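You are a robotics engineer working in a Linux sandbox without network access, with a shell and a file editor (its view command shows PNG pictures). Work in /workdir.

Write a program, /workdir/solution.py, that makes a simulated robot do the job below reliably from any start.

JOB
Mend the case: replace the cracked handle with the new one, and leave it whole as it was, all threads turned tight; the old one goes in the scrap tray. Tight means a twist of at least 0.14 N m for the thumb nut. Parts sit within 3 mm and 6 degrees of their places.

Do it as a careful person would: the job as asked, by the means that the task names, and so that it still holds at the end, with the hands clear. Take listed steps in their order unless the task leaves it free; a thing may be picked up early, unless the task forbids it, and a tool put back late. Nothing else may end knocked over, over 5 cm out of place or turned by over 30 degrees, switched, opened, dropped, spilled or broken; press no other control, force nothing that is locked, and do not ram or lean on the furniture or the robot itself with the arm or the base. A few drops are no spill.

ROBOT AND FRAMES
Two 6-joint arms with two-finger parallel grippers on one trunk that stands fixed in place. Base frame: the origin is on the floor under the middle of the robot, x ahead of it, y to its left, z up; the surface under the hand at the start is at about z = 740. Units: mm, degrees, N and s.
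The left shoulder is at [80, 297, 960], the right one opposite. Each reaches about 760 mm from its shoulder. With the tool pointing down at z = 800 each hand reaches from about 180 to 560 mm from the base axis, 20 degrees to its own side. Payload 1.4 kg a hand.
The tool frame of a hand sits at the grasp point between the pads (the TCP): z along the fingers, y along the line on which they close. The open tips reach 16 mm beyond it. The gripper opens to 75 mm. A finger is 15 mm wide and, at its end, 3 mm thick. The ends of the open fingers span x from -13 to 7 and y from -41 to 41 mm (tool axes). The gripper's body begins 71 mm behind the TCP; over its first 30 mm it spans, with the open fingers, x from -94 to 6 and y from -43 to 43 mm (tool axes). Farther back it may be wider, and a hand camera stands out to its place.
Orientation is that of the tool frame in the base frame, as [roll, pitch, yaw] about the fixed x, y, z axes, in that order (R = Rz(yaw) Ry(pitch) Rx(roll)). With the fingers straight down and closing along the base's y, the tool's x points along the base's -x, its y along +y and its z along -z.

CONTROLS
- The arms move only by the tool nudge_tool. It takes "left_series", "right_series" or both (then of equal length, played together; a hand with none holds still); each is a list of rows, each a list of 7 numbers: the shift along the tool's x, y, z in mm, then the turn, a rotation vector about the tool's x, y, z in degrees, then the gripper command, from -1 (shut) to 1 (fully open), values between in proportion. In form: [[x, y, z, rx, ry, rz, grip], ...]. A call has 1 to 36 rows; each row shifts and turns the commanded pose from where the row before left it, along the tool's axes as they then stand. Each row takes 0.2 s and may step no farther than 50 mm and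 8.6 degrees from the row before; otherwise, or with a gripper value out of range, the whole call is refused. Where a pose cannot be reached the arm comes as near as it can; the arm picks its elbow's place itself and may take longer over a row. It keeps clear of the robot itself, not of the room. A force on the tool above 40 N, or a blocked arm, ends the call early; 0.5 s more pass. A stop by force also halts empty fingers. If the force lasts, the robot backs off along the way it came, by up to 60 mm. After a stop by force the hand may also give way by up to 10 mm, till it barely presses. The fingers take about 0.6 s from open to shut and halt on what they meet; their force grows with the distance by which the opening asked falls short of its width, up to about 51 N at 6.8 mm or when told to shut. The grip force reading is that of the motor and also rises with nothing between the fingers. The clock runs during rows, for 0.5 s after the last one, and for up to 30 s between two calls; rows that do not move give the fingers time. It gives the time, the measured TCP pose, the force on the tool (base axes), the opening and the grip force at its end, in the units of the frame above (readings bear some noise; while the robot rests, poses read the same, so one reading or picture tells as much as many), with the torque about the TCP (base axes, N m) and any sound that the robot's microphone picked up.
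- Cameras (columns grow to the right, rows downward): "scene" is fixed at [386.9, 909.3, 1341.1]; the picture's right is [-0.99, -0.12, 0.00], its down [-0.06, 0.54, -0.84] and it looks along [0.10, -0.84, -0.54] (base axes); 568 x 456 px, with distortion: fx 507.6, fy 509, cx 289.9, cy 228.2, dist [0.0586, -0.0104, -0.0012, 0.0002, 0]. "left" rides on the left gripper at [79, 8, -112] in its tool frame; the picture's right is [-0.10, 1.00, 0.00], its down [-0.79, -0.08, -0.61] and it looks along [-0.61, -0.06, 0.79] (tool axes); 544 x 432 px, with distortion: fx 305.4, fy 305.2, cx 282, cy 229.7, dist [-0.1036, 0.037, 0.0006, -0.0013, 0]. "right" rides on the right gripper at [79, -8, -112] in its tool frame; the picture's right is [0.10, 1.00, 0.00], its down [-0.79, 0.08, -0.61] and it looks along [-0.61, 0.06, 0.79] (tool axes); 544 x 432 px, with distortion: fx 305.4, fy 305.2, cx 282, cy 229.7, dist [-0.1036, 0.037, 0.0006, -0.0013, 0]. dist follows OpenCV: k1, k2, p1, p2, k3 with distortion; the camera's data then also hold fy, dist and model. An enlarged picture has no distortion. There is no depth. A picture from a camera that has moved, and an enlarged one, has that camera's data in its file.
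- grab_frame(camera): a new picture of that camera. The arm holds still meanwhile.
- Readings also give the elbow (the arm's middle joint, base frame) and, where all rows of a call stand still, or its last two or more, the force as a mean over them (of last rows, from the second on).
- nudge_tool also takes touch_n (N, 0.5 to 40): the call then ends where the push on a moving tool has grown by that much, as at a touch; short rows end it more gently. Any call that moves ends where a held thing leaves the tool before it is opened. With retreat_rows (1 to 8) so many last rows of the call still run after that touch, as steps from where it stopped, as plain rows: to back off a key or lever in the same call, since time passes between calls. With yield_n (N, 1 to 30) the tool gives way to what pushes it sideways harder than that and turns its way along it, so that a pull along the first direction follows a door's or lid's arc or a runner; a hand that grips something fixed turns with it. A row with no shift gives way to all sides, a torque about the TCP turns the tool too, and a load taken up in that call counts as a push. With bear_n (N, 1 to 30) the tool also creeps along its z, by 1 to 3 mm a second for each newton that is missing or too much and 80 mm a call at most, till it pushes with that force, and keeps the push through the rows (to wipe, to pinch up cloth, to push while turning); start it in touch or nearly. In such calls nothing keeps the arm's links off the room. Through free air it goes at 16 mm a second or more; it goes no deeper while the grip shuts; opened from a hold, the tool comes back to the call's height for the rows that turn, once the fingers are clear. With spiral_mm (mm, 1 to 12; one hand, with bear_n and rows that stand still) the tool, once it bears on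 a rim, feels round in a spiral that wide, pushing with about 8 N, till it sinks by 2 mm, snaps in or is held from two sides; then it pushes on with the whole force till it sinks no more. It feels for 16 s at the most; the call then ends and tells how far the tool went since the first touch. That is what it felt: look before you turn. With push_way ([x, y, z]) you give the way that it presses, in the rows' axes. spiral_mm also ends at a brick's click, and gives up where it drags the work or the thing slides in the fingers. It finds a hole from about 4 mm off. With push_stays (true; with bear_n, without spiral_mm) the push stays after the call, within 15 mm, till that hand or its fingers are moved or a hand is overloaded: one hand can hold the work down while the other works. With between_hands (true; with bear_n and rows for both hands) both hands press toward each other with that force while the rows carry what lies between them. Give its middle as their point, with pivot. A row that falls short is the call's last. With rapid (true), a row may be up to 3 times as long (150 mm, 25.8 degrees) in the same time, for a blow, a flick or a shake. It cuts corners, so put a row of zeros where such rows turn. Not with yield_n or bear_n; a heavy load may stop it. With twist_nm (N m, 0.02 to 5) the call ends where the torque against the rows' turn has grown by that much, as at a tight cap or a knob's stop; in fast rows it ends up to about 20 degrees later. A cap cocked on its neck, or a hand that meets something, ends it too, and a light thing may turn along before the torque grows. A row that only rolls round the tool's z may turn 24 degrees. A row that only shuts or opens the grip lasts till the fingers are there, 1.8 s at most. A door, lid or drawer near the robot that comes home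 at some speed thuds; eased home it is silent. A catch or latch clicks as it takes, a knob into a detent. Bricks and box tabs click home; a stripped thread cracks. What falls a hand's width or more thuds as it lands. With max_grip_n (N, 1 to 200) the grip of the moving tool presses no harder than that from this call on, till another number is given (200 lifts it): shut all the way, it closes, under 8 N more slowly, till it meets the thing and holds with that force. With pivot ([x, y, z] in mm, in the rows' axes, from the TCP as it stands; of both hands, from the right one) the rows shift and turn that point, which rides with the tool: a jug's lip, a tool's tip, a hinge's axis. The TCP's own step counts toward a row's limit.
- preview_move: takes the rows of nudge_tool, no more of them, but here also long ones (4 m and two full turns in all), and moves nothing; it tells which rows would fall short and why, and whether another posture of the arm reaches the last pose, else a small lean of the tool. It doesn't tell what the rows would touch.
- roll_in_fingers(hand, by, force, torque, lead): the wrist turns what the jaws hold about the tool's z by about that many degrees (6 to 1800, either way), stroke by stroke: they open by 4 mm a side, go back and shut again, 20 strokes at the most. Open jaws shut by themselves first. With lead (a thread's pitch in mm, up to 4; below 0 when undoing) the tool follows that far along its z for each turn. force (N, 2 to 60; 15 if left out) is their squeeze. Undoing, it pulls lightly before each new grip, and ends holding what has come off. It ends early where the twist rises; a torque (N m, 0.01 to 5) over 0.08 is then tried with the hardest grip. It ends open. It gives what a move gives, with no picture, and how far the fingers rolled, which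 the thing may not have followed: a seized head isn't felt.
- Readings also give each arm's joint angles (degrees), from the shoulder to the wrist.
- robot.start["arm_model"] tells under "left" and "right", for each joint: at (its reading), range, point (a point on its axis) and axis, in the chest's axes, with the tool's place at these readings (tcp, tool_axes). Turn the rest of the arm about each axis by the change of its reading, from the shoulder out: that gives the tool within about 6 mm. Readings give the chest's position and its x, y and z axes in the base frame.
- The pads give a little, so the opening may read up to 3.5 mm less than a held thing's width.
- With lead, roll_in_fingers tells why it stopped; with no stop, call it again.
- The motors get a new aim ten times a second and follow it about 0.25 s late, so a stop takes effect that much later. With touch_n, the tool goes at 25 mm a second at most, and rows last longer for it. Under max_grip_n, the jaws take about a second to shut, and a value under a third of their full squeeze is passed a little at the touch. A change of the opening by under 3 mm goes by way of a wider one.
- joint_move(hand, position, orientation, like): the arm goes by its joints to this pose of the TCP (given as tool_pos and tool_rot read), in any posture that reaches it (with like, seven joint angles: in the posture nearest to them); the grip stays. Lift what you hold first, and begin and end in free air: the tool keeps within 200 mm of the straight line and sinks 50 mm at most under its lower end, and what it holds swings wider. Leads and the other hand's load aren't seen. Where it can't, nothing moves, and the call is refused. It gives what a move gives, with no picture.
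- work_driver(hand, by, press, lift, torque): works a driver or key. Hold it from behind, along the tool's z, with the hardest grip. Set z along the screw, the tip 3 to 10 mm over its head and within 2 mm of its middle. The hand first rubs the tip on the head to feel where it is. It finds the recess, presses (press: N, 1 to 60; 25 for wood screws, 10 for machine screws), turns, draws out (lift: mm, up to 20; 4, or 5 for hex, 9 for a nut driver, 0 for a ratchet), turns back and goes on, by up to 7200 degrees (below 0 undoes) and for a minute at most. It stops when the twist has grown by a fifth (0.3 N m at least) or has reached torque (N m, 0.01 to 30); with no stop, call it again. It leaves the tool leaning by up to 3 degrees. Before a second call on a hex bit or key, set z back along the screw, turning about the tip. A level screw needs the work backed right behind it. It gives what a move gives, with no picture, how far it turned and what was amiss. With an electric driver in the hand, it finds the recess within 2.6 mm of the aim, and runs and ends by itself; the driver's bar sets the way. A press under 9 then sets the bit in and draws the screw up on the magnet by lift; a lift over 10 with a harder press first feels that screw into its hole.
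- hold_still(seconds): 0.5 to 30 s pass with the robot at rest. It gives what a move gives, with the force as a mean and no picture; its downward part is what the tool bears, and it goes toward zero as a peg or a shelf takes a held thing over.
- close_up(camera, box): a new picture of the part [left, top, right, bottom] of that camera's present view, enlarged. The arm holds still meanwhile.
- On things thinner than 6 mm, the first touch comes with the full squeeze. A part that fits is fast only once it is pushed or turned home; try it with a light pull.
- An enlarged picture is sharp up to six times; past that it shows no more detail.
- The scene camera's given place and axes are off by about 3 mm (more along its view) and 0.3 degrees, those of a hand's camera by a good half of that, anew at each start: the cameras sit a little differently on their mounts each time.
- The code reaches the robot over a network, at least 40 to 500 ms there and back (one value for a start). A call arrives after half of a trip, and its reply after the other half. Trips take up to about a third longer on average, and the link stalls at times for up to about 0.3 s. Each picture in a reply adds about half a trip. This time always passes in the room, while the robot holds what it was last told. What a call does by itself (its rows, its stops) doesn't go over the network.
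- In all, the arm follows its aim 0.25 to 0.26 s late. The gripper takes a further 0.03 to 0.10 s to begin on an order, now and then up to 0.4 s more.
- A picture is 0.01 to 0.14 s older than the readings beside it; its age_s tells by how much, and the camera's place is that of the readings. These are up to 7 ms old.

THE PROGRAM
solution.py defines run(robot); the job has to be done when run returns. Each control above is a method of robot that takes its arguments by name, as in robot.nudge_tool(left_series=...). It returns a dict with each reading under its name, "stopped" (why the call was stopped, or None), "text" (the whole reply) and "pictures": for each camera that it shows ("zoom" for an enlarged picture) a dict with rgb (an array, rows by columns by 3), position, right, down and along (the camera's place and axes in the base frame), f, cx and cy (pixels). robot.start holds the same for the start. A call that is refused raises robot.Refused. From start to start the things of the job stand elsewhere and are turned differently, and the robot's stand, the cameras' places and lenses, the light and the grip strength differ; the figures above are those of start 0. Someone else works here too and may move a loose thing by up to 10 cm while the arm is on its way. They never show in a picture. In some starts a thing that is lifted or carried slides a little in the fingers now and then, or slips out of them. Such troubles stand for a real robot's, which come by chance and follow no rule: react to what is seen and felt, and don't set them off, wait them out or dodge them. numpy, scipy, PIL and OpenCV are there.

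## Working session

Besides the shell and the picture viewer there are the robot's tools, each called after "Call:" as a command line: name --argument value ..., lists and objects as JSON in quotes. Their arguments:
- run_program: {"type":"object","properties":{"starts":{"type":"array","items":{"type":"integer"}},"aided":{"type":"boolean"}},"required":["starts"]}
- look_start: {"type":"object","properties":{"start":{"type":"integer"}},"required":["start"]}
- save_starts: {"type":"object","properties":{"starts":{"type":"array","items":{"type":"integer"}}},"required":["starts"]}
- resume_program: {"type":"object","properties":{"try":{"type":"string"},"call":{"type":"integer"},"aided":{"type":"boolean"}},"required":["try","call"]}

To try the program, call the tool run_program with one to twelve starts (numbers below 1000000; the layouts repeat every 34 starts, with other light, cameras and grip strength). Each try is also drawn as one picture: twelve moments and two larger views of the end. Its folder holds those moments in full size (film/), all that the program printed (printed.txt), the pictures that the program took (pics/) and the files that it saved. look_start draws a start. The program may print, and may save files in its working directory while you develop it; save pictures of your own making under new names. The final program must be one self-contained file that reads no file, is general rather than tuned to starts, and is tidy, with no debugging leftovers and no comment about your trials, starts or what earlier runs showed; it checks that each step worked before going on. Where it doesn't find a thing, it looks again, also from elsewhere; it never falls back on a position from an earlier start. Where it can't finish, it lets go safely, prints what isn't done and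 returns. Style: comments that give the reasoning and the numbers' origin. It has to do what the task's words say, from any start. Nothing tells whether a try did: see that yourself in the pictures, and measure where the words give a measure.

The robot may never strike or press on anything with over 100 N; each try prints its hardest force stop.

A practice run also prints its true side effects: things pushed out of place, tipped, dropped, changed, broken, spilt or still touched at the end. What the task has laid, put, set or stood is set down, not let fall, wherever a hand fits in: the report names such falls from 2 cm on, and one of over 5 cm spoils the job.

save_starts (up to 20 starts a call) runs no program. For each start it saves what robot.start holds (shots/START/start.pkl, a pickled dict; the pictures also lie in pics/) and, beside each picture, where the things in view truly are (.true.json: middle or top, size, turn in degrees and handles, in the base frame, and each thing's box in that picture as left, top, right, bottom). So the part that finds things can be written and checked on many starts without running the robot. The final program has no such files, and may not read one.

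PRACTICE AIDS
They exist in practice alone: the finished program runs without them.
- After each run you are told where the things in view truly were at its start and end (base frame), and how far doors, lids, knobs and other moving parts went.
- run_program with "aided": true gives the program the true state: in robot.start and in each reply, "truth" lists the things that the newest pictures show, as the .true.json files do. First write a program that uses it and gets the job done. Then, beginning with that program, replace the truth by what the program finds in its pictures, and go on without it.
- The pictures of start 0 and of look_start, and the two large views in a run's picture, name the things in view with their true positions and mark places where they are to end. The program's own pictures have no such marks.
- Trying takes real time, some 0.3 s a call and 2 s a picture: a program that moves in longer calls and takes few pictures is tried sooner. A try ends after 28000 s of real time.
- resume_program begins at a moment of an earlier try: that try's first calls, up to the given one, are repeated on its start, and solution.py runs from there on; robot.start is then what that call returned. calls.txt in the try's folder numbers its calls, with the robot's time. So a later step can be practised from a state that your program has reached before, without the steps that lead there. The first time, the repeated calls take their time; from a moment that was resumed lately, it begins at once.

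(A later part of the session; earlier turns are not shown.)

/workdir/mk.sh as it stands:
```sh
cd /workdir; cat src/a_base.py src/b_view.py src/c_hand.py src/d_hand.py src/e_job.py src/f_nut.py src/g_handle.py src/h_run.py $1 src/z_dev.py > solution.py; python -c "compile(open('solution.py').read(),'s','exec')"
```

```bash
cd /workdir && cat src/f_nut.py
```

```text
# ---------------------------------------------------------------- the thumb nuts

def nut_grip(yaw, tilt):
    """The tool's pose for holding a nut, seen from the middle of the nut's underside."""
    # The nut's axis crosses the fingertips' edge (z 16) a little inside its lower corner
    # (x 7), and that corner stays 1.5 mm above the nut's underside.
    inset = 7 - tilt / 10
    return frame([0, 0, 1.5 + inset * np.sin(np.radians(tilt))], leaning(yaw, tilt)) @ frame([inset - 7, 0, -16])


class Nut:
    """The work on one thumb nut.

    Places are those of its underside, in the lid's frame.  A `turn` says how the hand
    faces within the span that it can swing through: from 0 to 1 is the way that undoes.
    """
    GAP = 34.0                                # 7 mm clear of the nut on either side
    STEP = 13.0                               # degrees a row; the arm keeps to the arc at this pace
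    CLEAR = STUD_TOP + 14                     # carried so high, it clears the stud though the arm sags

    def __init__(self, bench, side):
        self.bench, self.side = bench, side
        self.name = "left thumb nut" if side > 0 else "right thumb nut"
        self.stud = np.array([0, side * STUD_Y, 0])
        self.place = self.on_stud(FOOT)
        self.hand = self.tilt = self.first_yaw = self.span = self.held = None

    def plan(self):
        """Choose the hand, the tilt and the span of yaw that give the longest strokes."""
        bench, best = self.bench, (-np.inf,)
        for hand in (bench.left, bench.right):
            x, y = bench.on_case(*self.stud)[:2, 3] - hand.arm.points[0, :2]
            ahead = np.degrees(np.arctan2(y, x)) - heading(bench.tracker.case())
            for tilt in (10, 15, 20, 25, 30, 35):
                def reaches(yaw):
                    grip = nut_grip(yaw, tilt)
                    return hand.margin(*[bench.on_case(0, self.stud[1], z) @ grip for z in (FOOT, FOOT + 20)]) > 6

                back, on = (10 * len(list(takewhile(reaches, ahead + sense * np.arange(10, 101, 10)))) for sense in (-1, 1))
                merit = back + on - 2 * tilt + 25 * (hand.side == self.side) - 40 * (tilt > 30)
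                if merit > best[0] and back + on >= 40:
                    best = merit, hand, tilt, ahead - back, back + on
        if len(best) == 1:
            raise Trouble(f"the {self.name} is out of reach")
        self.hand, self.tilt, self.first_yaw, self.span = best[1:]
        trace(">> plan", self.name, self.hand.name, best[2:])

    def tool(self, place, turn):
        return self.bench.on_case(*place) @ nut_grip(self.first_yaw + turn * self.span, self.tilt)

    def turn(self):
        """How the hand faces now."""
        closing = (inv(self.bench.tracker.case()) @ self.hand.pose)[:3, 1]
        yaw = np.degrees(np.arctan2(-closing[0], closing[1]))
        return ((yaw - self.first_yaw + 90) % 360 - 90) / self.span

    def on_stud(self, height):
        return self.stud + [0, 0, height]

    def is_on_stud(self):
        return np.linalg.norm(self.place[:2] - self.stud[:2]) < 4

    def gripped(self):
        return 16 < self.hand.gap < 22        # 20 mm across, less what the pads give

    def note_hold(self, place):
        """The fingers are about to shut, or have shut, on the nut at `place`; they centre it."""
        self.held = apply(inv(self.hand.pose) @ self.bench.tracker.case(), place) * [1, 0, 1]

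    def in_fingers(self):
        """Where the held nut is now."""
        return apply(inv(self.bench.tracker.case()) @ self.hand.pose, self.held)

    def see(self, place, across, up, least=16):
        """Where an upright nut stands that is expected within so many mm of `place`, or None."""
        case = self.bench.tracker.case()
        view = self.hand.zoom(apply(case, place + [0, 0, 7]), 22)
        camera = inv(case) @ view.pose

        def cameras(d):                       # mirrorings blur its size, and so its distance, by 1 %
            return [frame((camera[:3, 3] - place - d[:3]) * (1 + d[3] / 100), camera[:3, :3])]

        d, _, found = fit([view], NUT, cameras, np.diag([across, across, up, 1]) ** 2.0, (40, 20, 10, 5), noise=1.5)
        trace("   nut", place + d[:3], d, len(found))
        return place + d[:3] if len(found) >= least else None      # of some 58 pieces of outline

    def hover(self, place):
        """Choose the hand and bring it, open, above a place; anew if the case has been moved."""
        bench = self.bench
        for _ in range(4):
            planned = bench.tracker.case()
            self.plan()
            bench.prepare(self.hand)
            self.hand.opening = self.GAP
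            bench.go(self.hand, self.tool([place[0], place[1], 75], 0.5))
            if self.hand.look().seams < 2:
                bench.survey(self.hand)
            elif apart(planned, bench.tracker.case()) < 20:
                return
        raise Trouble(f"no clear view of the case above the {self.name}")

    def find(self, other):
        """Look over the lid for the nut, from one place after another, passing over the other nut."""
        for y in (self.place[1], self.stud[1] / 3, self.stud[1] * 1.2, -self.stud[1] / 2):
            self.hover([self.place[0], y])
            for spot in brass_spots(self.hand.look(), self.bench.on_case(0, y, LID_TOP)):
                place = apply(inv(self.bench.tracker.case()), spot[:3, 3])
                # More of its outline is asked for here, to tell it from the case's brass corners.
                seen = self.see(place, 6, 6, least=28)
                if seen is not None and np.linalg.norm(seen[:2] - other.place[:2]) > 12:
                    self.place = seen
                    if not self.is_on_stud():
                        self.place[2] = FOOT if seen[2] > FOOT / 2 else LID_TOP
                    return
        raise Trouble(f"the {self.name} was not found again")

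    def straddle(self, place, turn, across, up):
        """Bring the open fingers down round the nut expected at `place`; where it truly is."""
        for attempt in range(4):
            if attempt:
                self.hover(place)
            hand = self.hand
            hand.fly(self.tool(place + [0, 0, 22], turn))
            seen = self.see(place, across, up) if hand.look().seams else None
            if seen is not None:
                hand.land(self.tool(seen + [0, 0, 20], turn), mm=(2.5, 2.5, 4), tries=3)
                hand.fly(self.tool(seen, turn), mm=8)
                if self.settle(seen, turn):
                    return seen
            elif attempt:
                raise Lost(f"the {self.name} is not where it should be")
        raise Trouble(f"the fingers did not get round the {self.name}")

    def settle(self, place, turn):
        """With the open fingers round the nut: look, and set them right; False if they stay off."""
        hand = self.hand
        self.bench.tracker.loosen(0.3, 0.1)   # turning a nut may drag the case a little
        if not hand.look().seams:
            return False
        target = self.tool(place, turn)
        hand.land(target, mm=(2.5, 2.5, 2), tries=4)
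        miss = difference(hand.pose, target)
        # Too high, the tips slide off the knurls; too low, they meet the handle's foot.
        return np.linalg.norm(miss[:2]) < 4 and -2 - max(place[2] - FOOT, 0) < miss[2] < 3

    def arc(self, start, end, height, climb=0.0, step=STEP, then=(), **options):
        """Set the grip, then swing round the stud from one turn to another."""
        hand, count = self.hand, int(abs(end - start) * self.span / step) + 1
        poses = [self.tool(self.on_stud(height + climb * k), start + (end - start) * k)
                 for k in np.arange(1, count + 1) / count]
        reads = [hand.to_read(T)[0] for T in (*poses, *then)]
        return hand.play([hand.row()] + hand.rows(reads, 30, step + 0.5), rapid=step > 8, **options)

    def regrip(self, turn, height):
        """Let go, swing back for the next stroke and set the fingers round the nut again; its height."""
        place, self.hand.opening = self.on_stud(height), self.GAP
        over_foot = max(height + 1.5, FOOT + 6.5)         # the tips must not catch on the handle's foot
        down = [self.tool(place + [0, 0, 1], turn)]
        if self.arc(self.turn(), turn, over_foot, then=down) and self.settle(place, turn):
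            return height
        self.hand.shift([0, 0, 20])
        return self.find_on_stud(turn, height)

    def find_on_stud(self, turn, height):
        return float(np.clip(self.straddle(self.on_stud(height), turn, 1, 3)[2], FOOT, STUD_TOP))

    def comes_off(self):
        """Pull lightly (some 7 N) on the held nut and see whether it follows."""
        hand = self.hand
        hand.look(touching=True)
        start, aim = self.in_fingers()[2], hand.aim
        for pull in (14, 6):
            hand.shift([0, 0, pull], mm=7)
            hand.look(touching=True)
            rise = self.in_fingers()[2] - start
            trace(">> pull", pull, rise, hand.gap)
            if not 2.5 < rise < 6:            # an engaged nut gives under 2 mm
                break
        if rise > 4.5 and self.gripped():
            return True
        hand.play(hand.rows([aim], 7, 4))
        return False

    def undo(self):
        """Turn the nut off its stud; it ends in the fingers."""
        self.hover(self.stud)
        height = self.find_on_stud(0, self.place[2])
        for _ in range(int(12 * 360 / self.span)):
            hand, climb = self.hand, self.span / 360
            self.place = self.on_stud(height)
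            self.note_hold(self.place)
            hand.opening = 0
            turned = self.arc(0, 1, height, climb, max_grip_n=200) and self.gripped()
            trace(">> undo", height, turned, hand.gap, truth(self.bench))
            if turned:
                height = min(height + climb, STUD_TOP)
                if height > STUD_TOP - 0.8 and self.comes_off():
                    return
                height = self.regrip(0, height)
            else:
                self.let_go()
                height = self.find_on_stud(0, height)
        raise Trouble(f"the {self.name} does not come off")

    def measure_held(self):
        """See how the nut sits in the fingers."""
        hand = self.hand
        if not self.gripped():
            raise Lost(f"the {self.name} slipped out of the fingers")
        hand.look()
        seen = self.see(self.in_fingers(), 1.5, 2)
        if seen is not None:
            self.held = apply(inv(hand.pose) @ self.bench.tracker.case(), seen)
        trace(">> nut held", self.held, self.in_fingers(), truth(self.bench))

    def carrying(self, place, turn):
        """The tool's pose that has the held nut at `place`."""
        R = self.tool(place, turn)[:3, :3]
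        return frame(self.bench.on_case(*place)[:3, 3] - R @ self.held, R)

    def swing(self, place, start, end):
        """Poses that turn the held nut, at one place, from one turn to another."""
        return [self.carrying(place, turn) for turn in np.linspace(start, end, int(abs(end - start) * self.span / 7.5) + 2)[1:]]

    def carry(self, place, turn):
        """Lift the held nut clear of the stud, and take it above a place."""
        hand, above, start = self.hand, [place[0], place[1], self.CLEAR], self.turn()
        for _ in range(4):
            lack = self.CLEAR - self.in_fingers()[2]
            if lack < 2:
                break
            hand.shift([0, 0, lack + 1], mm=7)
        hand.glide(self.carrying(above, start), *self.swing(above, start, turn))

    def set_aside(self):
        """Stand the held nut on the lid, between the handle's foot and the front seam."""
        hand, spot = self.hand, self.stud + [-42, 0, LID_TOP]
        self.carry(spot, 0.5)
        self.measure_held()
        hand.fly(self.carrying(spot + [0, 0, 7], 0.5), mm=8)
        hand.land(self.carrying(spot + [0, 0, 5], 0.5), mm=(3, 3, 2), tries=3)
        hand.shift([0, 0, LID_TOP - 5 - self.in_fingers()[2]], mm=4)
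        hand.shift([0, 0, 3])
        self.let_go()
        hand.look()
        self.place = self.see(spot, 4, 0.5)
        trace(">> parked", self.place, truth(self.bench))
        if self.place is None:
            raise Lost(f"the {self.name} does not stand where it was put")

    def pick_up(self):
        self.hover(self.place)
        for _ in range(3):
            place = self.straddle(self.place, 0.5, 3, 0.5)
            self.hand.grip(0, max_grip_n=200)
            if self.gripped():
                return self.note_hold(place)
            self.let_go()
        raise Trouble(f"the fingers did not get hold of the {self.name}")

    def start_thread(self):
        """Set the held nut on its stud and turn it on by a stroke."""
        hand = self.hand
        # Its place in the fingers is least sure along the camera's view, the tool's x.
        for aside in (0, 0, 1.5, -1.5, 3, -3, 0):
            self.carry(self.stud, 1)
            self.measure_held()
            self.held = self.held + [aside, 0, 0]
            hand.land(self.carrying(self.on_stud(STUD_TOP + 4), 1), mm=(0.9, 0.9, 2))
            trace(">> over", self.in_fingers(), truth(self.bench))
            # 6 mm of command past the stud's end press with about 3 N.
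            hand.shift([0, 0, STUD_TOP - 6 - self.in_fingers()[2]], mm=4)
            hand.glide(*self.swing(self.on_stud(STUD_TOP), 1, 0), twist_nm=0.15)
            hand.shift([0, 0, 6])
            if not self.comes_off() and self.gripped():
                return
        raise Trouble(f"the {self.name} does not take its thread")

    def screw_down(self, height):
        """Turn the started nut down stroke by stroke, and then tight; False if it stays up on the stud."""
        for _ in range(int(14 * 360 / self.span)):
            height = self.regrip(1, height)
            self.place, self.hand.opening = self.on_stud(height), 0
            # These quick strokes stop late, so the grip is one that slips at about 0.3 N m.
            done = self.arc(1, 0, height, -self.span / 360, twist_nm=0.2, max_grip_n=33)
            trace(">> screw", height, done, self.turn(), self.hand.gap, truth(self.bench))
            if not self.gripped():
                continue
            height = max(height - (1 - self.turn()) * self.span / 360, FOOT)
            if done and height > FOOT:
                continue
            height = self.regrip(0.8, height)
            seen = self.see(self.on_stud(height), 0.7, 2)
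            counted, height = height, height if seen is None else max(seen[2], FOOT)
            self.place = self.on_stud(height)
            if height > STUD_TOP - 1.5 and (counted == FOOT or not done):
                return False                  # it spins on the stud's end, or sits there cocked
            if height < FOOT + 1.5 and self.tighten(0.8) is not None:
                return True
        raise Trouble(f"the {self.name} did not get tight")

    def tighten(self, turn):
        """Turn slowly till the twist is 0.3 N m, twice what counts as tight; by how many degrees, or None."""
        hand, start = self.hand, self.turn()
        hand.grip(0, max_grip_n=200)
        self.arc(turn, turn - 45 / self.span, FOOT, step=1.5, twist_nm=0.3)
        # The proof: a twist of 0.2 N m no longer moves it.
        rest = self.turn()
        self.arc(rest, rest - 15 / self.span, FOOT, step=1.5, twist_nm=0.2)
        tight = self.gripped() and "torque" in hand.stopped and (rest - self.turn()) * self.span < 5
        trace(">> tighten", tight, (start - rest) * self.span, (rest - self.turn()) * self.span, hand.gap, truth(self.bench))
        return (start - rest) * self.span if tight else None

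    def let_go(self):
        self.hand.grip(self.GAP)
        self.hand.shift([0, 0, 26])

    def take_off(self):
        if self.is_on_stud():
            self.undo()
        elif self.place[2] > LID_TOP + 3:     # it stands on the handle's foot
            self.pick_up()
        else:
            return
        self.set_aside()

    def put_on(self):
        """Screw the nut onto its stud and tight; False if it had to come off again."""
        if self.is_on_stud():
            self.hover(self.stud)
            height = self.find_on_stud(1, self.place[2])
        else:
            self.pick_up()
            self.start_thread()
            height = STUD_TOP - self.span / 360
        tight = self.screw_down(height)
        self.let_go()
        if not tight:
            self.take_off()
        return tight

    def stayed_tight(self):
        """Try the nut again, and tighten it if it gives."""
        self.hover(self.stud)
        height = self.find_on_stud(0.8, FOOT)
        given = self.tighten(0.8)
        if given is None and not self.screw_down(height):
            raise Trouble(f"the {self.name} has come loose")
        self.let_go()
        return given is not None and given < 12
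```

```bash
cd /workdir && cat src/g_handle.py src/h_run.py src/z_dev.py
```

```text
# ---------------------------------------------------------------- the handles

def bar_grip(flip, pitch, roll):
    """The tool's pose on the middle of a handle's bar, in the handle's frame."""
    return frame([0, 0, BAR_Z], yawed(flip) @ rot([roll, 0, 0]) @ leaning(0, pitch)) @ frame([4, 0, -2])


class Handle:
    """The carrying of one handle, upright, from where it stands to where it belongs."""
    GAP = 40.0
    CARRY_Z = LID_Z + 26                      # its feet then clear the studs and the nuts on the lid
    # Corners of the fingers, the gripper's body and the camera, in the tool's frame.
    HULL = np.array([(x, s * y, z) for s in (1, -1) for x, y, z in (
        (7, 24, 16), (-13, 24, 16), (7, 27, -30), (-45, 27, -30), (7, 30, -55), (-70, 30, -55), (6, 43, -71),
        (-44, 43, -71), (-94, 43, -71), (-94, 43, -101), (100, 30, -95), (60, 30, -90))])
    GRIPS = sorted((np.hypot(pitch - 5, 1.3 * roll), flip, pitch, roll)
                   for flip in (0, 180) for pitch in range(-25, 46, 5) for roll in range(-35, 36, 5))

    def __init__(self, bench, name, finder):
        self.bench, self.name, self.finder = bench, name, finder
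        self.place = None                     # where it was last known to be; None is on the studs
        self.hand = self.grip = None
        self.turn = frame()

    def find(self):
        """Look for the handle on the table near its last place, and on the lid if it may lie there."""
        bench, last = self.bench, self.stands()
        x, y, _ = apply(inv(bench.tracker.case()), last[:3, 3])
        hand = bench.left if y > -60 else bench.right
        over_lid = abs(x) < WALL_X + 40 and abs(y) < WALL_Y + 40
        for level, looks in [(LID_Z + LID_TOP, 2), (TABLE_Z, 6)][not over_lid:]:
            self.place = bench.seek(hand, self.finder, frame([*last[:2, 3], level]), looks)
            if self.place is not None:
                return
        raise Trouble(f"the {self.name} was not found")

    def stands(self):
        return self.seat() if self.place is None else self.place

    def clear(self, tool):
        """Whether the gripper keeps 6 mm off the table, the tray's rim and the case with its nuts."""
        points = apply(tool, self.HULL)
        x, y, z = apply(inv(self.bench.tracker.case()), points).T
        in_case = (np.abs(x) < WALL_X + 12) & (np.abs(y) < WALL_Y + 8) & (z < 20)
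        return not in_case.any() and points[2:, 2].min() > TABLE_Z + TRAY_FLOOR + 10

    def route(self, start, goal):
        """The handle's poses on its way: up, across while it turns, and down."""
        first, last = (raised(T, self.CARRY_Z - T[2, 3]) for T in (start, goal))
        d = difference(last, first)
        return [start] + [displaced(first, d * k) for k in (0, 0.25, 0.5, 0.75, 1)] + [goal]

    def plan(self, start, goal):
        """Choose the hand and the most upright grip that reach all the way."""
        for _, flip, pitch, roll in self.GRIPS:
            grip = bar_grip(flip, pitch, roll)
            for hand in (self.bench.left, self.bench.right):
                if not self.clear(start @ grip) or hand.margin(start @ grip) < 6:
                    continue
                for turn in (frame(), frame(R=yawed(180))):
                    route = [T @ grip for T in self.route(start, goal @ turn)]
                    if self.clear(route[-1]) and all(hand.margin(T) > 5 for T in route[::-1]):
                        self.hand, self.grip, self.turn = hand, grip, turn
                        trace(">> plan", self.name, hand.name, flip, pitch, roll)
                        return
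        raise Trouble(f"no hand can carry the {self.name} to its place")

    def gripped(self):
        return 9 < self.hand.gap < 24

    def check_grip(self):
        self.place = self.pose()
        if not self.gripped():
            self.hand.grip(self.GAP)
            raise Lost(f"the {self.name} slipped out of the fingers")

    def look_again(self):
        view = self.hand.look()
        if self.place is not None:
            place, share = refit_on_table(view, HANDLE, self.place, 6)
            trace(">> refit", place[:3, 3], heading(place), share)
            if share < 0.3:
                raise Lost(f"the {self.name} is no longer where it was seen")
            self.place = place
        return self.stands()

    def pick_up(self, goal):
        """Take the handle by its bar, with a grip that will also do at the goal."""
        bench = self.bench
        for _ in range(4):
            planned = self.stands()
            self.plan(planned, goal)
            hand = self.hand
            bench.prepare(hand)
            hand.opening = self.GAP
            bench.go(hand, raised(planned @ self.grip, max(60, LID_Z + 45 - planned[2, 3])))
            for height in (45, 0):
                start = self.look_again()
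                if apart(start, planned) > 25:
                    break
                hand.fly(raised(start @ self.grip, height), mm=20)
            else:
                hand.land(start @ self.grip, mm=(2, 2, 2), tries=4)
                hand.grip(0, max_grip_n=200)
                trace(">> took", hand.gap, truth(bench, "handle"))
                if self.gripped():
                    self.place, self.grip = start, inv(start) @ hand.pose
                    return
                hand.grip(self.GAP)
        raise Lost(f"the fingers did not get hold of the {self.name}")

    def pose(self):
        return self.hand.pose @ inv(self.grip)

    def measure_held(self, watcher=None, touching=False):
        """See how the handle hangs in the fingers, also through the other hand's camera."""
        self.check_grip()
        hand = self.hand
        views = [hand.look(touching)] + ([watcher.look()] if watcher else [])
        bar, expected = frame([0, 0, BAR_Z]), self.pose()

        def handle(d):
            return expected @ bar @ frame(d[:3], rot(d[3:6])) @ inv(bar)

        def cameras(d):
            # Looking along the lid, the carrying hand may not see where it is in that direction.
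            own = shifted(views[0].pose, expected[:3, 0] * d[6])
            return [inv(handle(d)) @ pose for pose in [own] + [view.pose for view in views[1:]]]

        d, after, found = fit(views, HANDLE, cameras, np.diag([4, 2, 2, 4, 3, 2, 3 if watcher else 0.01]) ** 2.0,
                              (20, 10, 4, 3), noise=0.6)
        trace(">> held", d, np.sqrt(np.diag(after)), len(found), [v.seams for v in views], truth(self.bench, "handle"))
        self.grip = inv(handle(d)) @ hand.pose
        for n, (v, c) in enumerate(zip(views, cameras(d))): keep(v, HANDLE, c)
        return len(found)

    def watch(self):
        """Bring the other hand to where its camera sees both studs from the front."""
        bench, watcher = self.bench, self.bench.other(self.hand)
        watcher.opening = OPEN
        facing = bench.tracker.case() @ frame(R=yawed(-35 * watcher.side))
        watcher.travel(watcher.within_reach(facing @ frame([-175, 0, 175], leaning(0, 30))))
        return watcher

    def holes(self):
        """Where the two holes' lower rims are, from the feet of their studs."""
        holes = apply(inv(self.bench.tracker.case()) @ self.pose(), [[STUD_Y, 0, 0], [-STUD_Y, 0, 0]])
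        return holes - [[0, STUD_Y * np.sign(y), 0] for y in holes[:, 1]]

    def carry(self, goal):
        hand, route = self.hand, self.route(self.place, goal @ self.turn)
        hand.move(route[1] @ self.grip, mm=12)
        for _ in range(3):
            lack = self.CARRY_Z - self.pose()[2, 3]
            if lack > 3:
                hand.shift([0, 0, lack])
        trace(">> lifted", hand.gap, truth(self.bench, "handle"))
        self.check_grip()
        hand.glide(*[T @ self.grip for T in route[2:-1]], mm=25, degrees=6)
        hand.aim = displaced(hand.aim, 0.5 * difference(hand.read, hand.aim))
        trace(">> carried", hand.gap, truth(self.bench, "handle"))
        self.check_grip()

    def let_go(self):
        self.hand.shift([0, 0, 3])
        self.hand.grip(self.GAP)
        self.hand.shift([0, 0, 40], mm=15)

    def locate_tray(self):
        bench = self.bench
        tray = bench.seek(bench.right, find_tray, bench.on_case(-50, -245, TABLE_Z - LID_Z))
        if tray is None:
            raise Trouble("the scrap tray was not found")
        return tray

    def scrap(self):
        """Carry the handle to the tray and stand it there."""
        bench, tray = self.bench, self.locate_tray()
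        self.pick_up(raised(tray, TRAY_FLOOR))
        self.carry(raised(tray, TRAY_FLOOR))
        hand = self.hand
        seen, share = refit_on_table(hand.look(), TRAY, tray, 8)
        trace(">> tray again", seen[:3, 3] - tray[:3, 3], share)
        if share > 0.2:
            tray = seen
        else:
            tray = self.locate_tray()
            self.turn = max((frame(), frame(R=yawed(180))), key=lambda turn: hand.margin(tray @ turn @ self.grip))
            bench.go(hand, raised(tray @ self.turn @ self.grip, 160))
        goal = raised(tray, TRAY_FLOOR) @ self.turn
        hand.fly(raised(goal, 40) @ self.grip, mm=20)
        hand.land(raised(goal, 40) @ self.grip, mm=(4, 4, 10))
        self.check_grip()
        hand.fly(raised(goal, 6) @ self.grip, mm=15)
        hand.lower(35)
        trace(">> down", self.pose()[:3, 3], truth(self.bench, "handle"))
        self.check_grip()
        self.let_go()
        hand.fly(raised(hand.pose, 60))
        place, share = refit_on_table(hand.look(), HANDLE_IN_TRAY, goal, 8)
        trace(">> in tray", (inv(goal) @ place)[:3, 3], share, truth(self.bench, "handle"))
        return True

    def fit(self):
        """Carry the handle onto the studs, and see that it lies there."""
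        self.turn = frame()
        self.pick_up(self.seat())
        self.carry(self.seat() @ inv(self.turn))
        watcher = self.put_on_studs()
        self.let_go()
        place, share = refit_on_table(watcher.look(), HANDLE, self.seat(), 3)
        trace(">> seated", difference(place, self.seat()), share, truth(self.bench, "handle"))
        return True

    def seat(self):
        return self.bench.tracker.case() @ frame(R=yawed(90)) @ self.turn

    def put_on_studs(self):
        """Lower the handle's holes over both studs, which they take from about 1.5 mm off."""
        hand, watcher = self.hand, self.watch()
        for _ in range(5):
            self.measure_held(watcher)
            hand.glide(raised(self.seat(), STUD_TOP + 5) @ self.grip, mm=6)
            self.measure_held(watcher)
            hand.land(raised(self.seat(), STUD_TOP + 3) @ self.grip, mm=(0.8, 0.8, 2))
            trace(">> above", self.holes().ravel(), truth(self.bench, "handle"))
            hand.shift([0, 0, STUD_TOP - 6 - self.holes()[:, 2].mean()], mm=3)
            for _ in range(5):
                self.measure_held(watcher, touching=True)
                heights = self.holes()[:, 2]
                trace(">> pressed", self.holes().ravel(), truth(self.bench, "handle"))
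                if heights.max() < 3:
                    return watcher
                miss = difference(self.seat() @ self.grip, hand.pose)
                if heights.max() < STUD_TOP - 3:          # both studs are in: on down
                    miss[:3] = 0, 0, -heights.mean() - 3
                else:                                     # it rests on a stud's end: slide it there
                    miss[2:5] = min(0, -2 - (hand.aim[2, 3] - hand.read[2, 3])), 0, 0
                hand.play(hand.rows([displaced(hand.aim, miss)], 2, 1))
            hand.glide(raised(hand.pose, STUD_TOP + 8 - heights.min()), mm=5)
        raise Trouble(f"the {self.name} does not go over the studs")


# ---------------------------------------------------------------- the job

def persist(step, look_for_it):
    """Do a step; where its thing goes astray, find that again and start the step anew."""
    for _ in range(5):
        try:
            if step() is not False:
                return
        except Lost as lost:
            print(f"{lost}; looking for it.")
            trace("== LOST", lost)
            look_for_it()
    raise Trouble("five attempts failed")


def check_nuts(nuts):
    """Drawing one foot down may ease the other, so the nuts are tried in turn till one has not given."""
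    for nut in nuts * 3:
        if nut.stayed_tight():
            return
    raise Trouble("the thumb nuts keep coming loose")


def run(robot):
    bench = Bench(robot)
    left, right = Nut(bench, 1), Nut(bench, -1)
    old, new = Handle(bench, "cracked handle", find_old_handle), Handle(bench, "new handle", find_new_handle)

    def fit_new_handle():
        new.place = bench.on_case(-30, 240, TABLE_Z - LID_Z)      # the search begins beside the case
        new.find()
        persist(new.fit, new.find)

    steps = [
        ("find the case", lambda: bench.survey(bench.left)),
        ("take off the left thumb nut", lambda: persist(left.take_off, lambda: left.find(right))),
        ("take off the right thumb nut", lambda: persist(right.take_off, lambda: right.find(left))),
        ("put the cracked handle in the scrap tray", lambda: persist(old.scrap, old.find)),
        ("set the new handle on the studs", fit_new_handle),
        ("screw on the left thumb nut", lambda: persist(left.put_on, lambda: left.find(right))),
        ("screw on the right thumb nut", lambda: persist(right.put_on, lambda: right.find(left))),
        ("check that both thumb nuts are tight", lambda: check_nuts([left, right])),
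    ]
    try:
        while steps:
            steps[0][1]()
            mark(bench, str(len(steps)), left, right, old, new)
            steps.pop(0)
        print("The case is mended.")
    except (Trouble, robot.Refused) as trouble:
        print(f"Stopped: {trouble}. Not done: {'; '.join(name for name, _ in steps)}.")
    try:
        bench.withdraw()
    except robot.Refused as refusal:
        print(f"The hands could not be taken away: {refusal}")

# ---------------- development logging ----------------
import pickle
np.set_printoptions(suppress=True, precision=2, linewidth=200)
LOG = []
_OUT = open('trace.txt', 'w')
def trace(*a): print(*a, file=_OUT, flush=True)
_STD = ('clock', 'left_', 'right_', 'chest', 'left joints', 'right joints')
class Spy:
    def __init__(s, robot):
        s.robot = robot; s.start = robot.start; s.Refused = robot.Refused; s.last = dict(robot.start); s.h = 'left'
        LOG.append(('start', {}, robot.start))
    def __getattr__(s, name):
        def f(**k):
            try: r = getattr(s.robot, name)(**k)
            except s.robot.Refused as e:
                trace(name, 'REFUSED', e); raise
            s.last.update(r); L = dict(s.last)
            if 'pictures' in L: L['pictures'] = {a: {c: d for c, d in b.items() if c != 'rgb' or name in ('close_up', 'grab_frame')} for a, b in L['pictures'].items()}
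            LOG.append((name, k, L))
            extra = [l for l in r['text'].split('\n') if not l.startswith(_STD)]
            if name not in ('grab_frame', 'close_up'):
                h = s.h = k.get('hand') or ('left' if 'left_series' in k else 'right' if 'right_series' in k else s.h)
                trace(f'#{len(LOG)-1}', name[:6], h[0], {a: b for a, b in k.items() if 'series' not in a and a != 'hand'} or '', 't', L['clock'], L[h + '_tool_pos'], L[h + '_tool_rot'], 'F', L[h + '_ft_force'], 'M', L[h + '_moment'][2], 'gap', L[h + '_finger_gap'], L[h + '_finger_force'], r['stopped'] or '', extra or '')
            else: trace(f'#{len(LOG)-1} pic', k['camera'][0])
            return r
        return f
_run = run
def run(robot):
    try: _run(Spy(robot))
    finally:
        pickle.dump(LOG, open("log.pkl", "wb"))
def truth(b, *names):
    names = names or ('nut',)
    return [(t['name'][:2], t['centre'], t['yaw'], t['tilt']) for t in b.readings.get('truth', []) if any(n in t['name'] for n in names) and 'centre' in t]
def _plain(o): return {k: (('hand', v.name) if isinstance(v, Hand) else v) for k, v in vars(o).items() if isinstance(v, (Hand, np.ndarray, np.generic, dict, list, tuple, float, int, str, bool, type(None))) and k not in ('arms', 'readings', 'part', 'left', 'right')}
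def mark(b, name, *more):
    trace('== mark', name, 'call', len(LOG) - 1)
    pickle.dump([_plain(o) for o in (b, b.tracker, b.left, b.right) + more], open(f'state_{name}.pkl', 'wb'))
def restore(b, run, name, *more):
    for o, d in zip((b, b.tracker, b.left, b.right) + more, pickle.load(open(f'/workdir/runs/{run}/state_{name}.pkl', 'rb'))):
        vars(o).update({k: getattr(b, v[1]) if isinstance(v, tuple) and v[:1] == ('hand',) else v for k, v in d.items()})
def resume(robot, run):
    now = robot.start; robot.start = pickle.load(open(f'/workdir/runs/{run}/log.pkl', 'rb'))[0][2]
    b = Bench(robot); b.readings.update(now); b.left.refresh(); b.right.refresh(); return b
def keep(v, model, cam):
    im = cv2.resize((255 * (v.rgb / 255) ** .7).astype(np.uint8), None, fx=2, fy=2, interpolation=cv2.INTER_CUBIC)
    for p in (v.project(model.outline(cam[:3, 3], 2)[0], cam) + .5) * 2 - .5:
        if np.abs(p).max() < 5000: cv2.circle(im, tuple(int(round(c * 16)) for c in p), 20, (0, 255, 255), -1, cv2.LINE_AA, 4)
    keep.n = getattr(keep, 'n', 0) + 1
    cv2.imwrite(f'k{len(LOG)-1:03d}_{keep.n}.jpg', im[:, :, ::-1])
```

```bash
cd /workdir && sh mk.sh
```

```text
(no output)
```

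Call:
run_program --starts '[37,41,35,46]' --aided true

```text
start 37: the program ran to its end; ended at 862 s after 469 calls; force stops 0; side effects: none; picture: runs/017_start37/film.png
truly, at the start (base frame, mm): handle middle [391.0, 186.0, 765.0], turned -173.0 degrees; thumb nut middle [465.0, 100.0, 853.0], turned -90.0 degrees; thumb nut middle [465.0, -100.0, 853.0], turned -90.0 degrees; cracked handle middle [465.0, 0.0, 865.0], turned -90.0 degrees; scrap tray top [415.0, -245.0, 744.0], turned -90.0 degrees; case middle [463.0, 0.0, 796.0], turned -90.0 degrees; scrap tray middle [415.0, -245.0, 755.0], turned -90.0 degrees; leather ring middle [355.0, -440.0, 746.0], turned -90.0 degrees
truly, at the end (base frame, mm): handle middle [499.0, -18.0, 865.0], turned 92.0 degrees; thumb nut middle [479.0, 87.0, 853.0], turned -71.0 degrees; thumb nut middle [484.0, -113.0, 853.0], turned -81.0 degrees; cracked handle middle [415.0, -245.0, 769.0], turned -180.0 degrees; scrap tray top [415.0, -245.0, 744.0], turned -90.0 degrees; leather ring middle [355.0, -440.0, 746.0], turned -90.0 degrees; scrap tray middle [415.0, -245.0, 755.0], turned -90.0 degrees; rubber end cap middle [340.0, -525.0, 759.0], turned -90.0 degrees; leather ring middle [435.0, -440.0, 746.0], turned -90.0 degrees; plug stand middle [340.0, -525.0, 748.0], turned -90.0 degrees; leather ring middle [420.0, -515.0, 746.0], turned -90.0 degrees; steel washer middle [515.0, -432.0, 744.0], turned -90.0 degrees; maul head middle [510.0, -515.0, 770.0], turned -90.0 degrees; case middle [480.0, -13.0, 796.0], turned -88.0 degrees
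the left thumb nut is not where it should be; looking for it.
the right thumb nut is not where it should be; looking for it.
The case is mended.

start 41: the program ran to its end; ended at 773 s after 376 calls; force stops 0; side effects: none; picture: runs/017_start41/film.png
truly, at the start (base frame, mm): handle middle [438.0, 227.0, 765.0], turned -16.0 degrees; thumb nut middle [415.0, 50.0, 853.0], turned -90.0 degrees; thumb nut middle [415.0, -150.0, 853.0], turned -90.0 degrees; cracked handle middle [415.0, -50.0, 865.0], turned -90.0 degrees; scrap tray top [365.0, -295.0, 744.0], turned -90.0 degrees; case middle [414.0, -50.0, 796.0], turned -90.0 degrees; scrap tray middle [365.0, -295.0, 755.0], turned -90.0 degrees; leather ring middle [305.0, -490.0, 746.0], turned -90.0 degrees; leather ring middle [385.0, -490.0, 746.0], turned -90.0 degrees; leaflet middle [687.0, -40.0, 873.0], turned -91.0 degrees; steel washer middle [465.0, -482.0, 744.0], turned -90.0 degrees
truly, at the end (base frame, mm): handle middle [415.0, -50.0, 865.0], turned -90.0 degrees; thumb nut middle [415.0, 50.0, 853.0], turned -87.0 degrees; thumb nut middle [415.0, -150.0, 853.0], turned -75.0 degrees; cracked handle middle [364.0, -294.0, 769.0], turned -180.0 degrees; scrap tray top [365.0, -295.0, 744.0], turned -90.0 degrees; scrap tray middle [365.0, -295.0, 755.0], turned -90.0 degrees; leather ring middle [305.0, -490.0, 746.0], turned -90.0 degrees; leather ring middle [385.0, -490.0, 746.0], turned -90.0 degrees; case middle [413.0, -50.0, 796.0], turned -90.0 degrees; rubber end cap middle [290.0, -575.0, 759.0], turned -90.0 degrees; steel washer middle [465.0, -482.0, 744.0], turned -90.0 degrees; plug stand middle [290.0, -575.0, 748.0], turned -90.0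 degrees; leather ring middle [370.0, -565.0, 746.0], turned -90.0 degrees; maul head middle [460.0, -565.0, 770.0], turned -90.0 degrees
The case is mended.

start 35: the program ran to its end; ended at 728 s after 376 calls; force stops 0; side effects: none; picture: runs/017_start35/film.png
truly, at the start (base frame, mm): handle middle [385.0, 408.0, 765.0], turned -11.0 degrees; thumb nut middle [415.0, 250.0, 853.0], turned -90.0 degrees; thumb nut middle [415.0, 50.0, 853.0], turned -90.0 degrees; cracked handle middle [415.0, 150.0, 865.0], turned -90.0 degrees; scrap tray top [365.0, -95.0, 744.0], turned -90.0 degrees; scrap tray middle [365.0, -95.0, 755.0], turned -90.0 degrees; case middle [413.0, 150.0, 796.0], turned -90.0 degrees; leather ring middle [305.0, -290.0, 746.0], turned -90.0 degrees; leather ring middle [385.0, -290.0, 746.0], turned -90.0 degrees; steel washer middle [465.0, -282.0, 744.0], turned -90.0 degrees; rubber end cap middle [290.0, -375.0, 759.0], turned -90.0 degrees; plug stand middle [290.0, -375.0, 748.0], turned -90.0 degrees; leather ring middle [370.0, -365.0, 746.0], turned -90.0 degrees; maul head middle [460.0, -365.0, 770.0], turned -90.0 degrees
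truly, at the end (base frame, mm): handle middle [415.0, 152.0, 865.0], turned 90.0 degrees; thumb nut middle [415.0, 251.0, 853.0], turned -82.0 degrees; thumb nut middle [415.0, 51.0, 853.0], turned -77.0 degrees; cracked handle middle [360.0, -96.0, 769.0], turned 180.0 degrees; scrap tray top [365.0, -95.0, 744.0], turned -90.0 degrees; rubber end cap middle [290.0, -375.0, 759.0], turned -90.0 degrees; leather ring middle [305.0, -290.0, 746.0], turned -90.0 degrees; plug stand middle [290.0, -375.0, 748.0], turned -90.0 degrees; leather ring middle [385.0, -290.0, 746.0], turned -90.0 degrees; leather ring middle [370.0, -365.0, 746.0], turned -90.0 degrees; case middle [414.0, 151.0, 796.0], turned -90.0 degrees; maul head middle [460.0, -365.0, 770.0], turned -90.0 degrees; maul core middle [415.0, -510.0, 850.0], turned -90.0 degrees; steel washer middle [465.0, -282.0, 744.0], turned -90.0 degrees; scrap tray middle [365.0, -95.0, 755.0], turned -90.0 degrees
The case is mended.

start 46: the program ran to its end; ended at 800 s after 443 calls; force stops 0; side effects: none; picture: runs/017_start46/film.png
truly, at the start (base frame, mm): handle middle [516.0, 292.0, 765.0], turned -8.0 degrees; thumb nut middle [515.0, 150.0, 853.0], turned -90.0 degrees; thumb nut middle [515.0, -50.0, 853.0], turned -90.0 degrees; cracked handle middle [515.0, 50.0, 865.0], turned -90.0 degrees; scrap tray top [465.0, -195.0, 744.0], turned -90.0 degrees; case middle [513.0, 50.0, 796.0], turned -90.0 degrees; scrap tray middle [465.0, -195.0, 755.0], turned -90.0 degrees; leather ring middle [405.0, -390.0, 746.0], turned -90.0 degrees
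truly, at the end (base frame, mm): handle middle [515.0, 51.0, 865.0], turned -89.0 degrees; thumb nut middle [515.0, 150.0, 853.0], turned -81.0 degrees; thumb nut middle [516.0, -50.0, 853.0], turned -37.0 degrees; cracked handle middle [470.0, -192.0, 769.0], turned -180.0 degrees; scrap tray top [465.0, -195.0, 744.0], turned -90.0 degrees; leather ring middle [405.0, -390.0, 746.0], turned -90.0 degrees; rubber end cap middle [390.0, -475.0, 759.0], turned -90.0 degrees; plug stand middle [390.0, -475.0, 748.0], turned -90.0 degrees; scrap tray middle [465.0, -195.0, 755.0], turned -90.0 degrees; leather ring middle [485.0, -390.0, 746.0], turned -90.0 degrees; leather ring middle [470.0, -465.0, 746.0], turned -90.0 degrees; steel washer middle [565.0, -382.0, 744.0], turned -90.0 degrees; case middle [514.0, 50.0, 796.0], turned -90.0 degrees; maul head middle [560.0, -465.0, 770.0], turned -90.0 degrees; maul core middle [515.0, -610.0, 850.0], turned -90.0 degrees
The case is mended.
```

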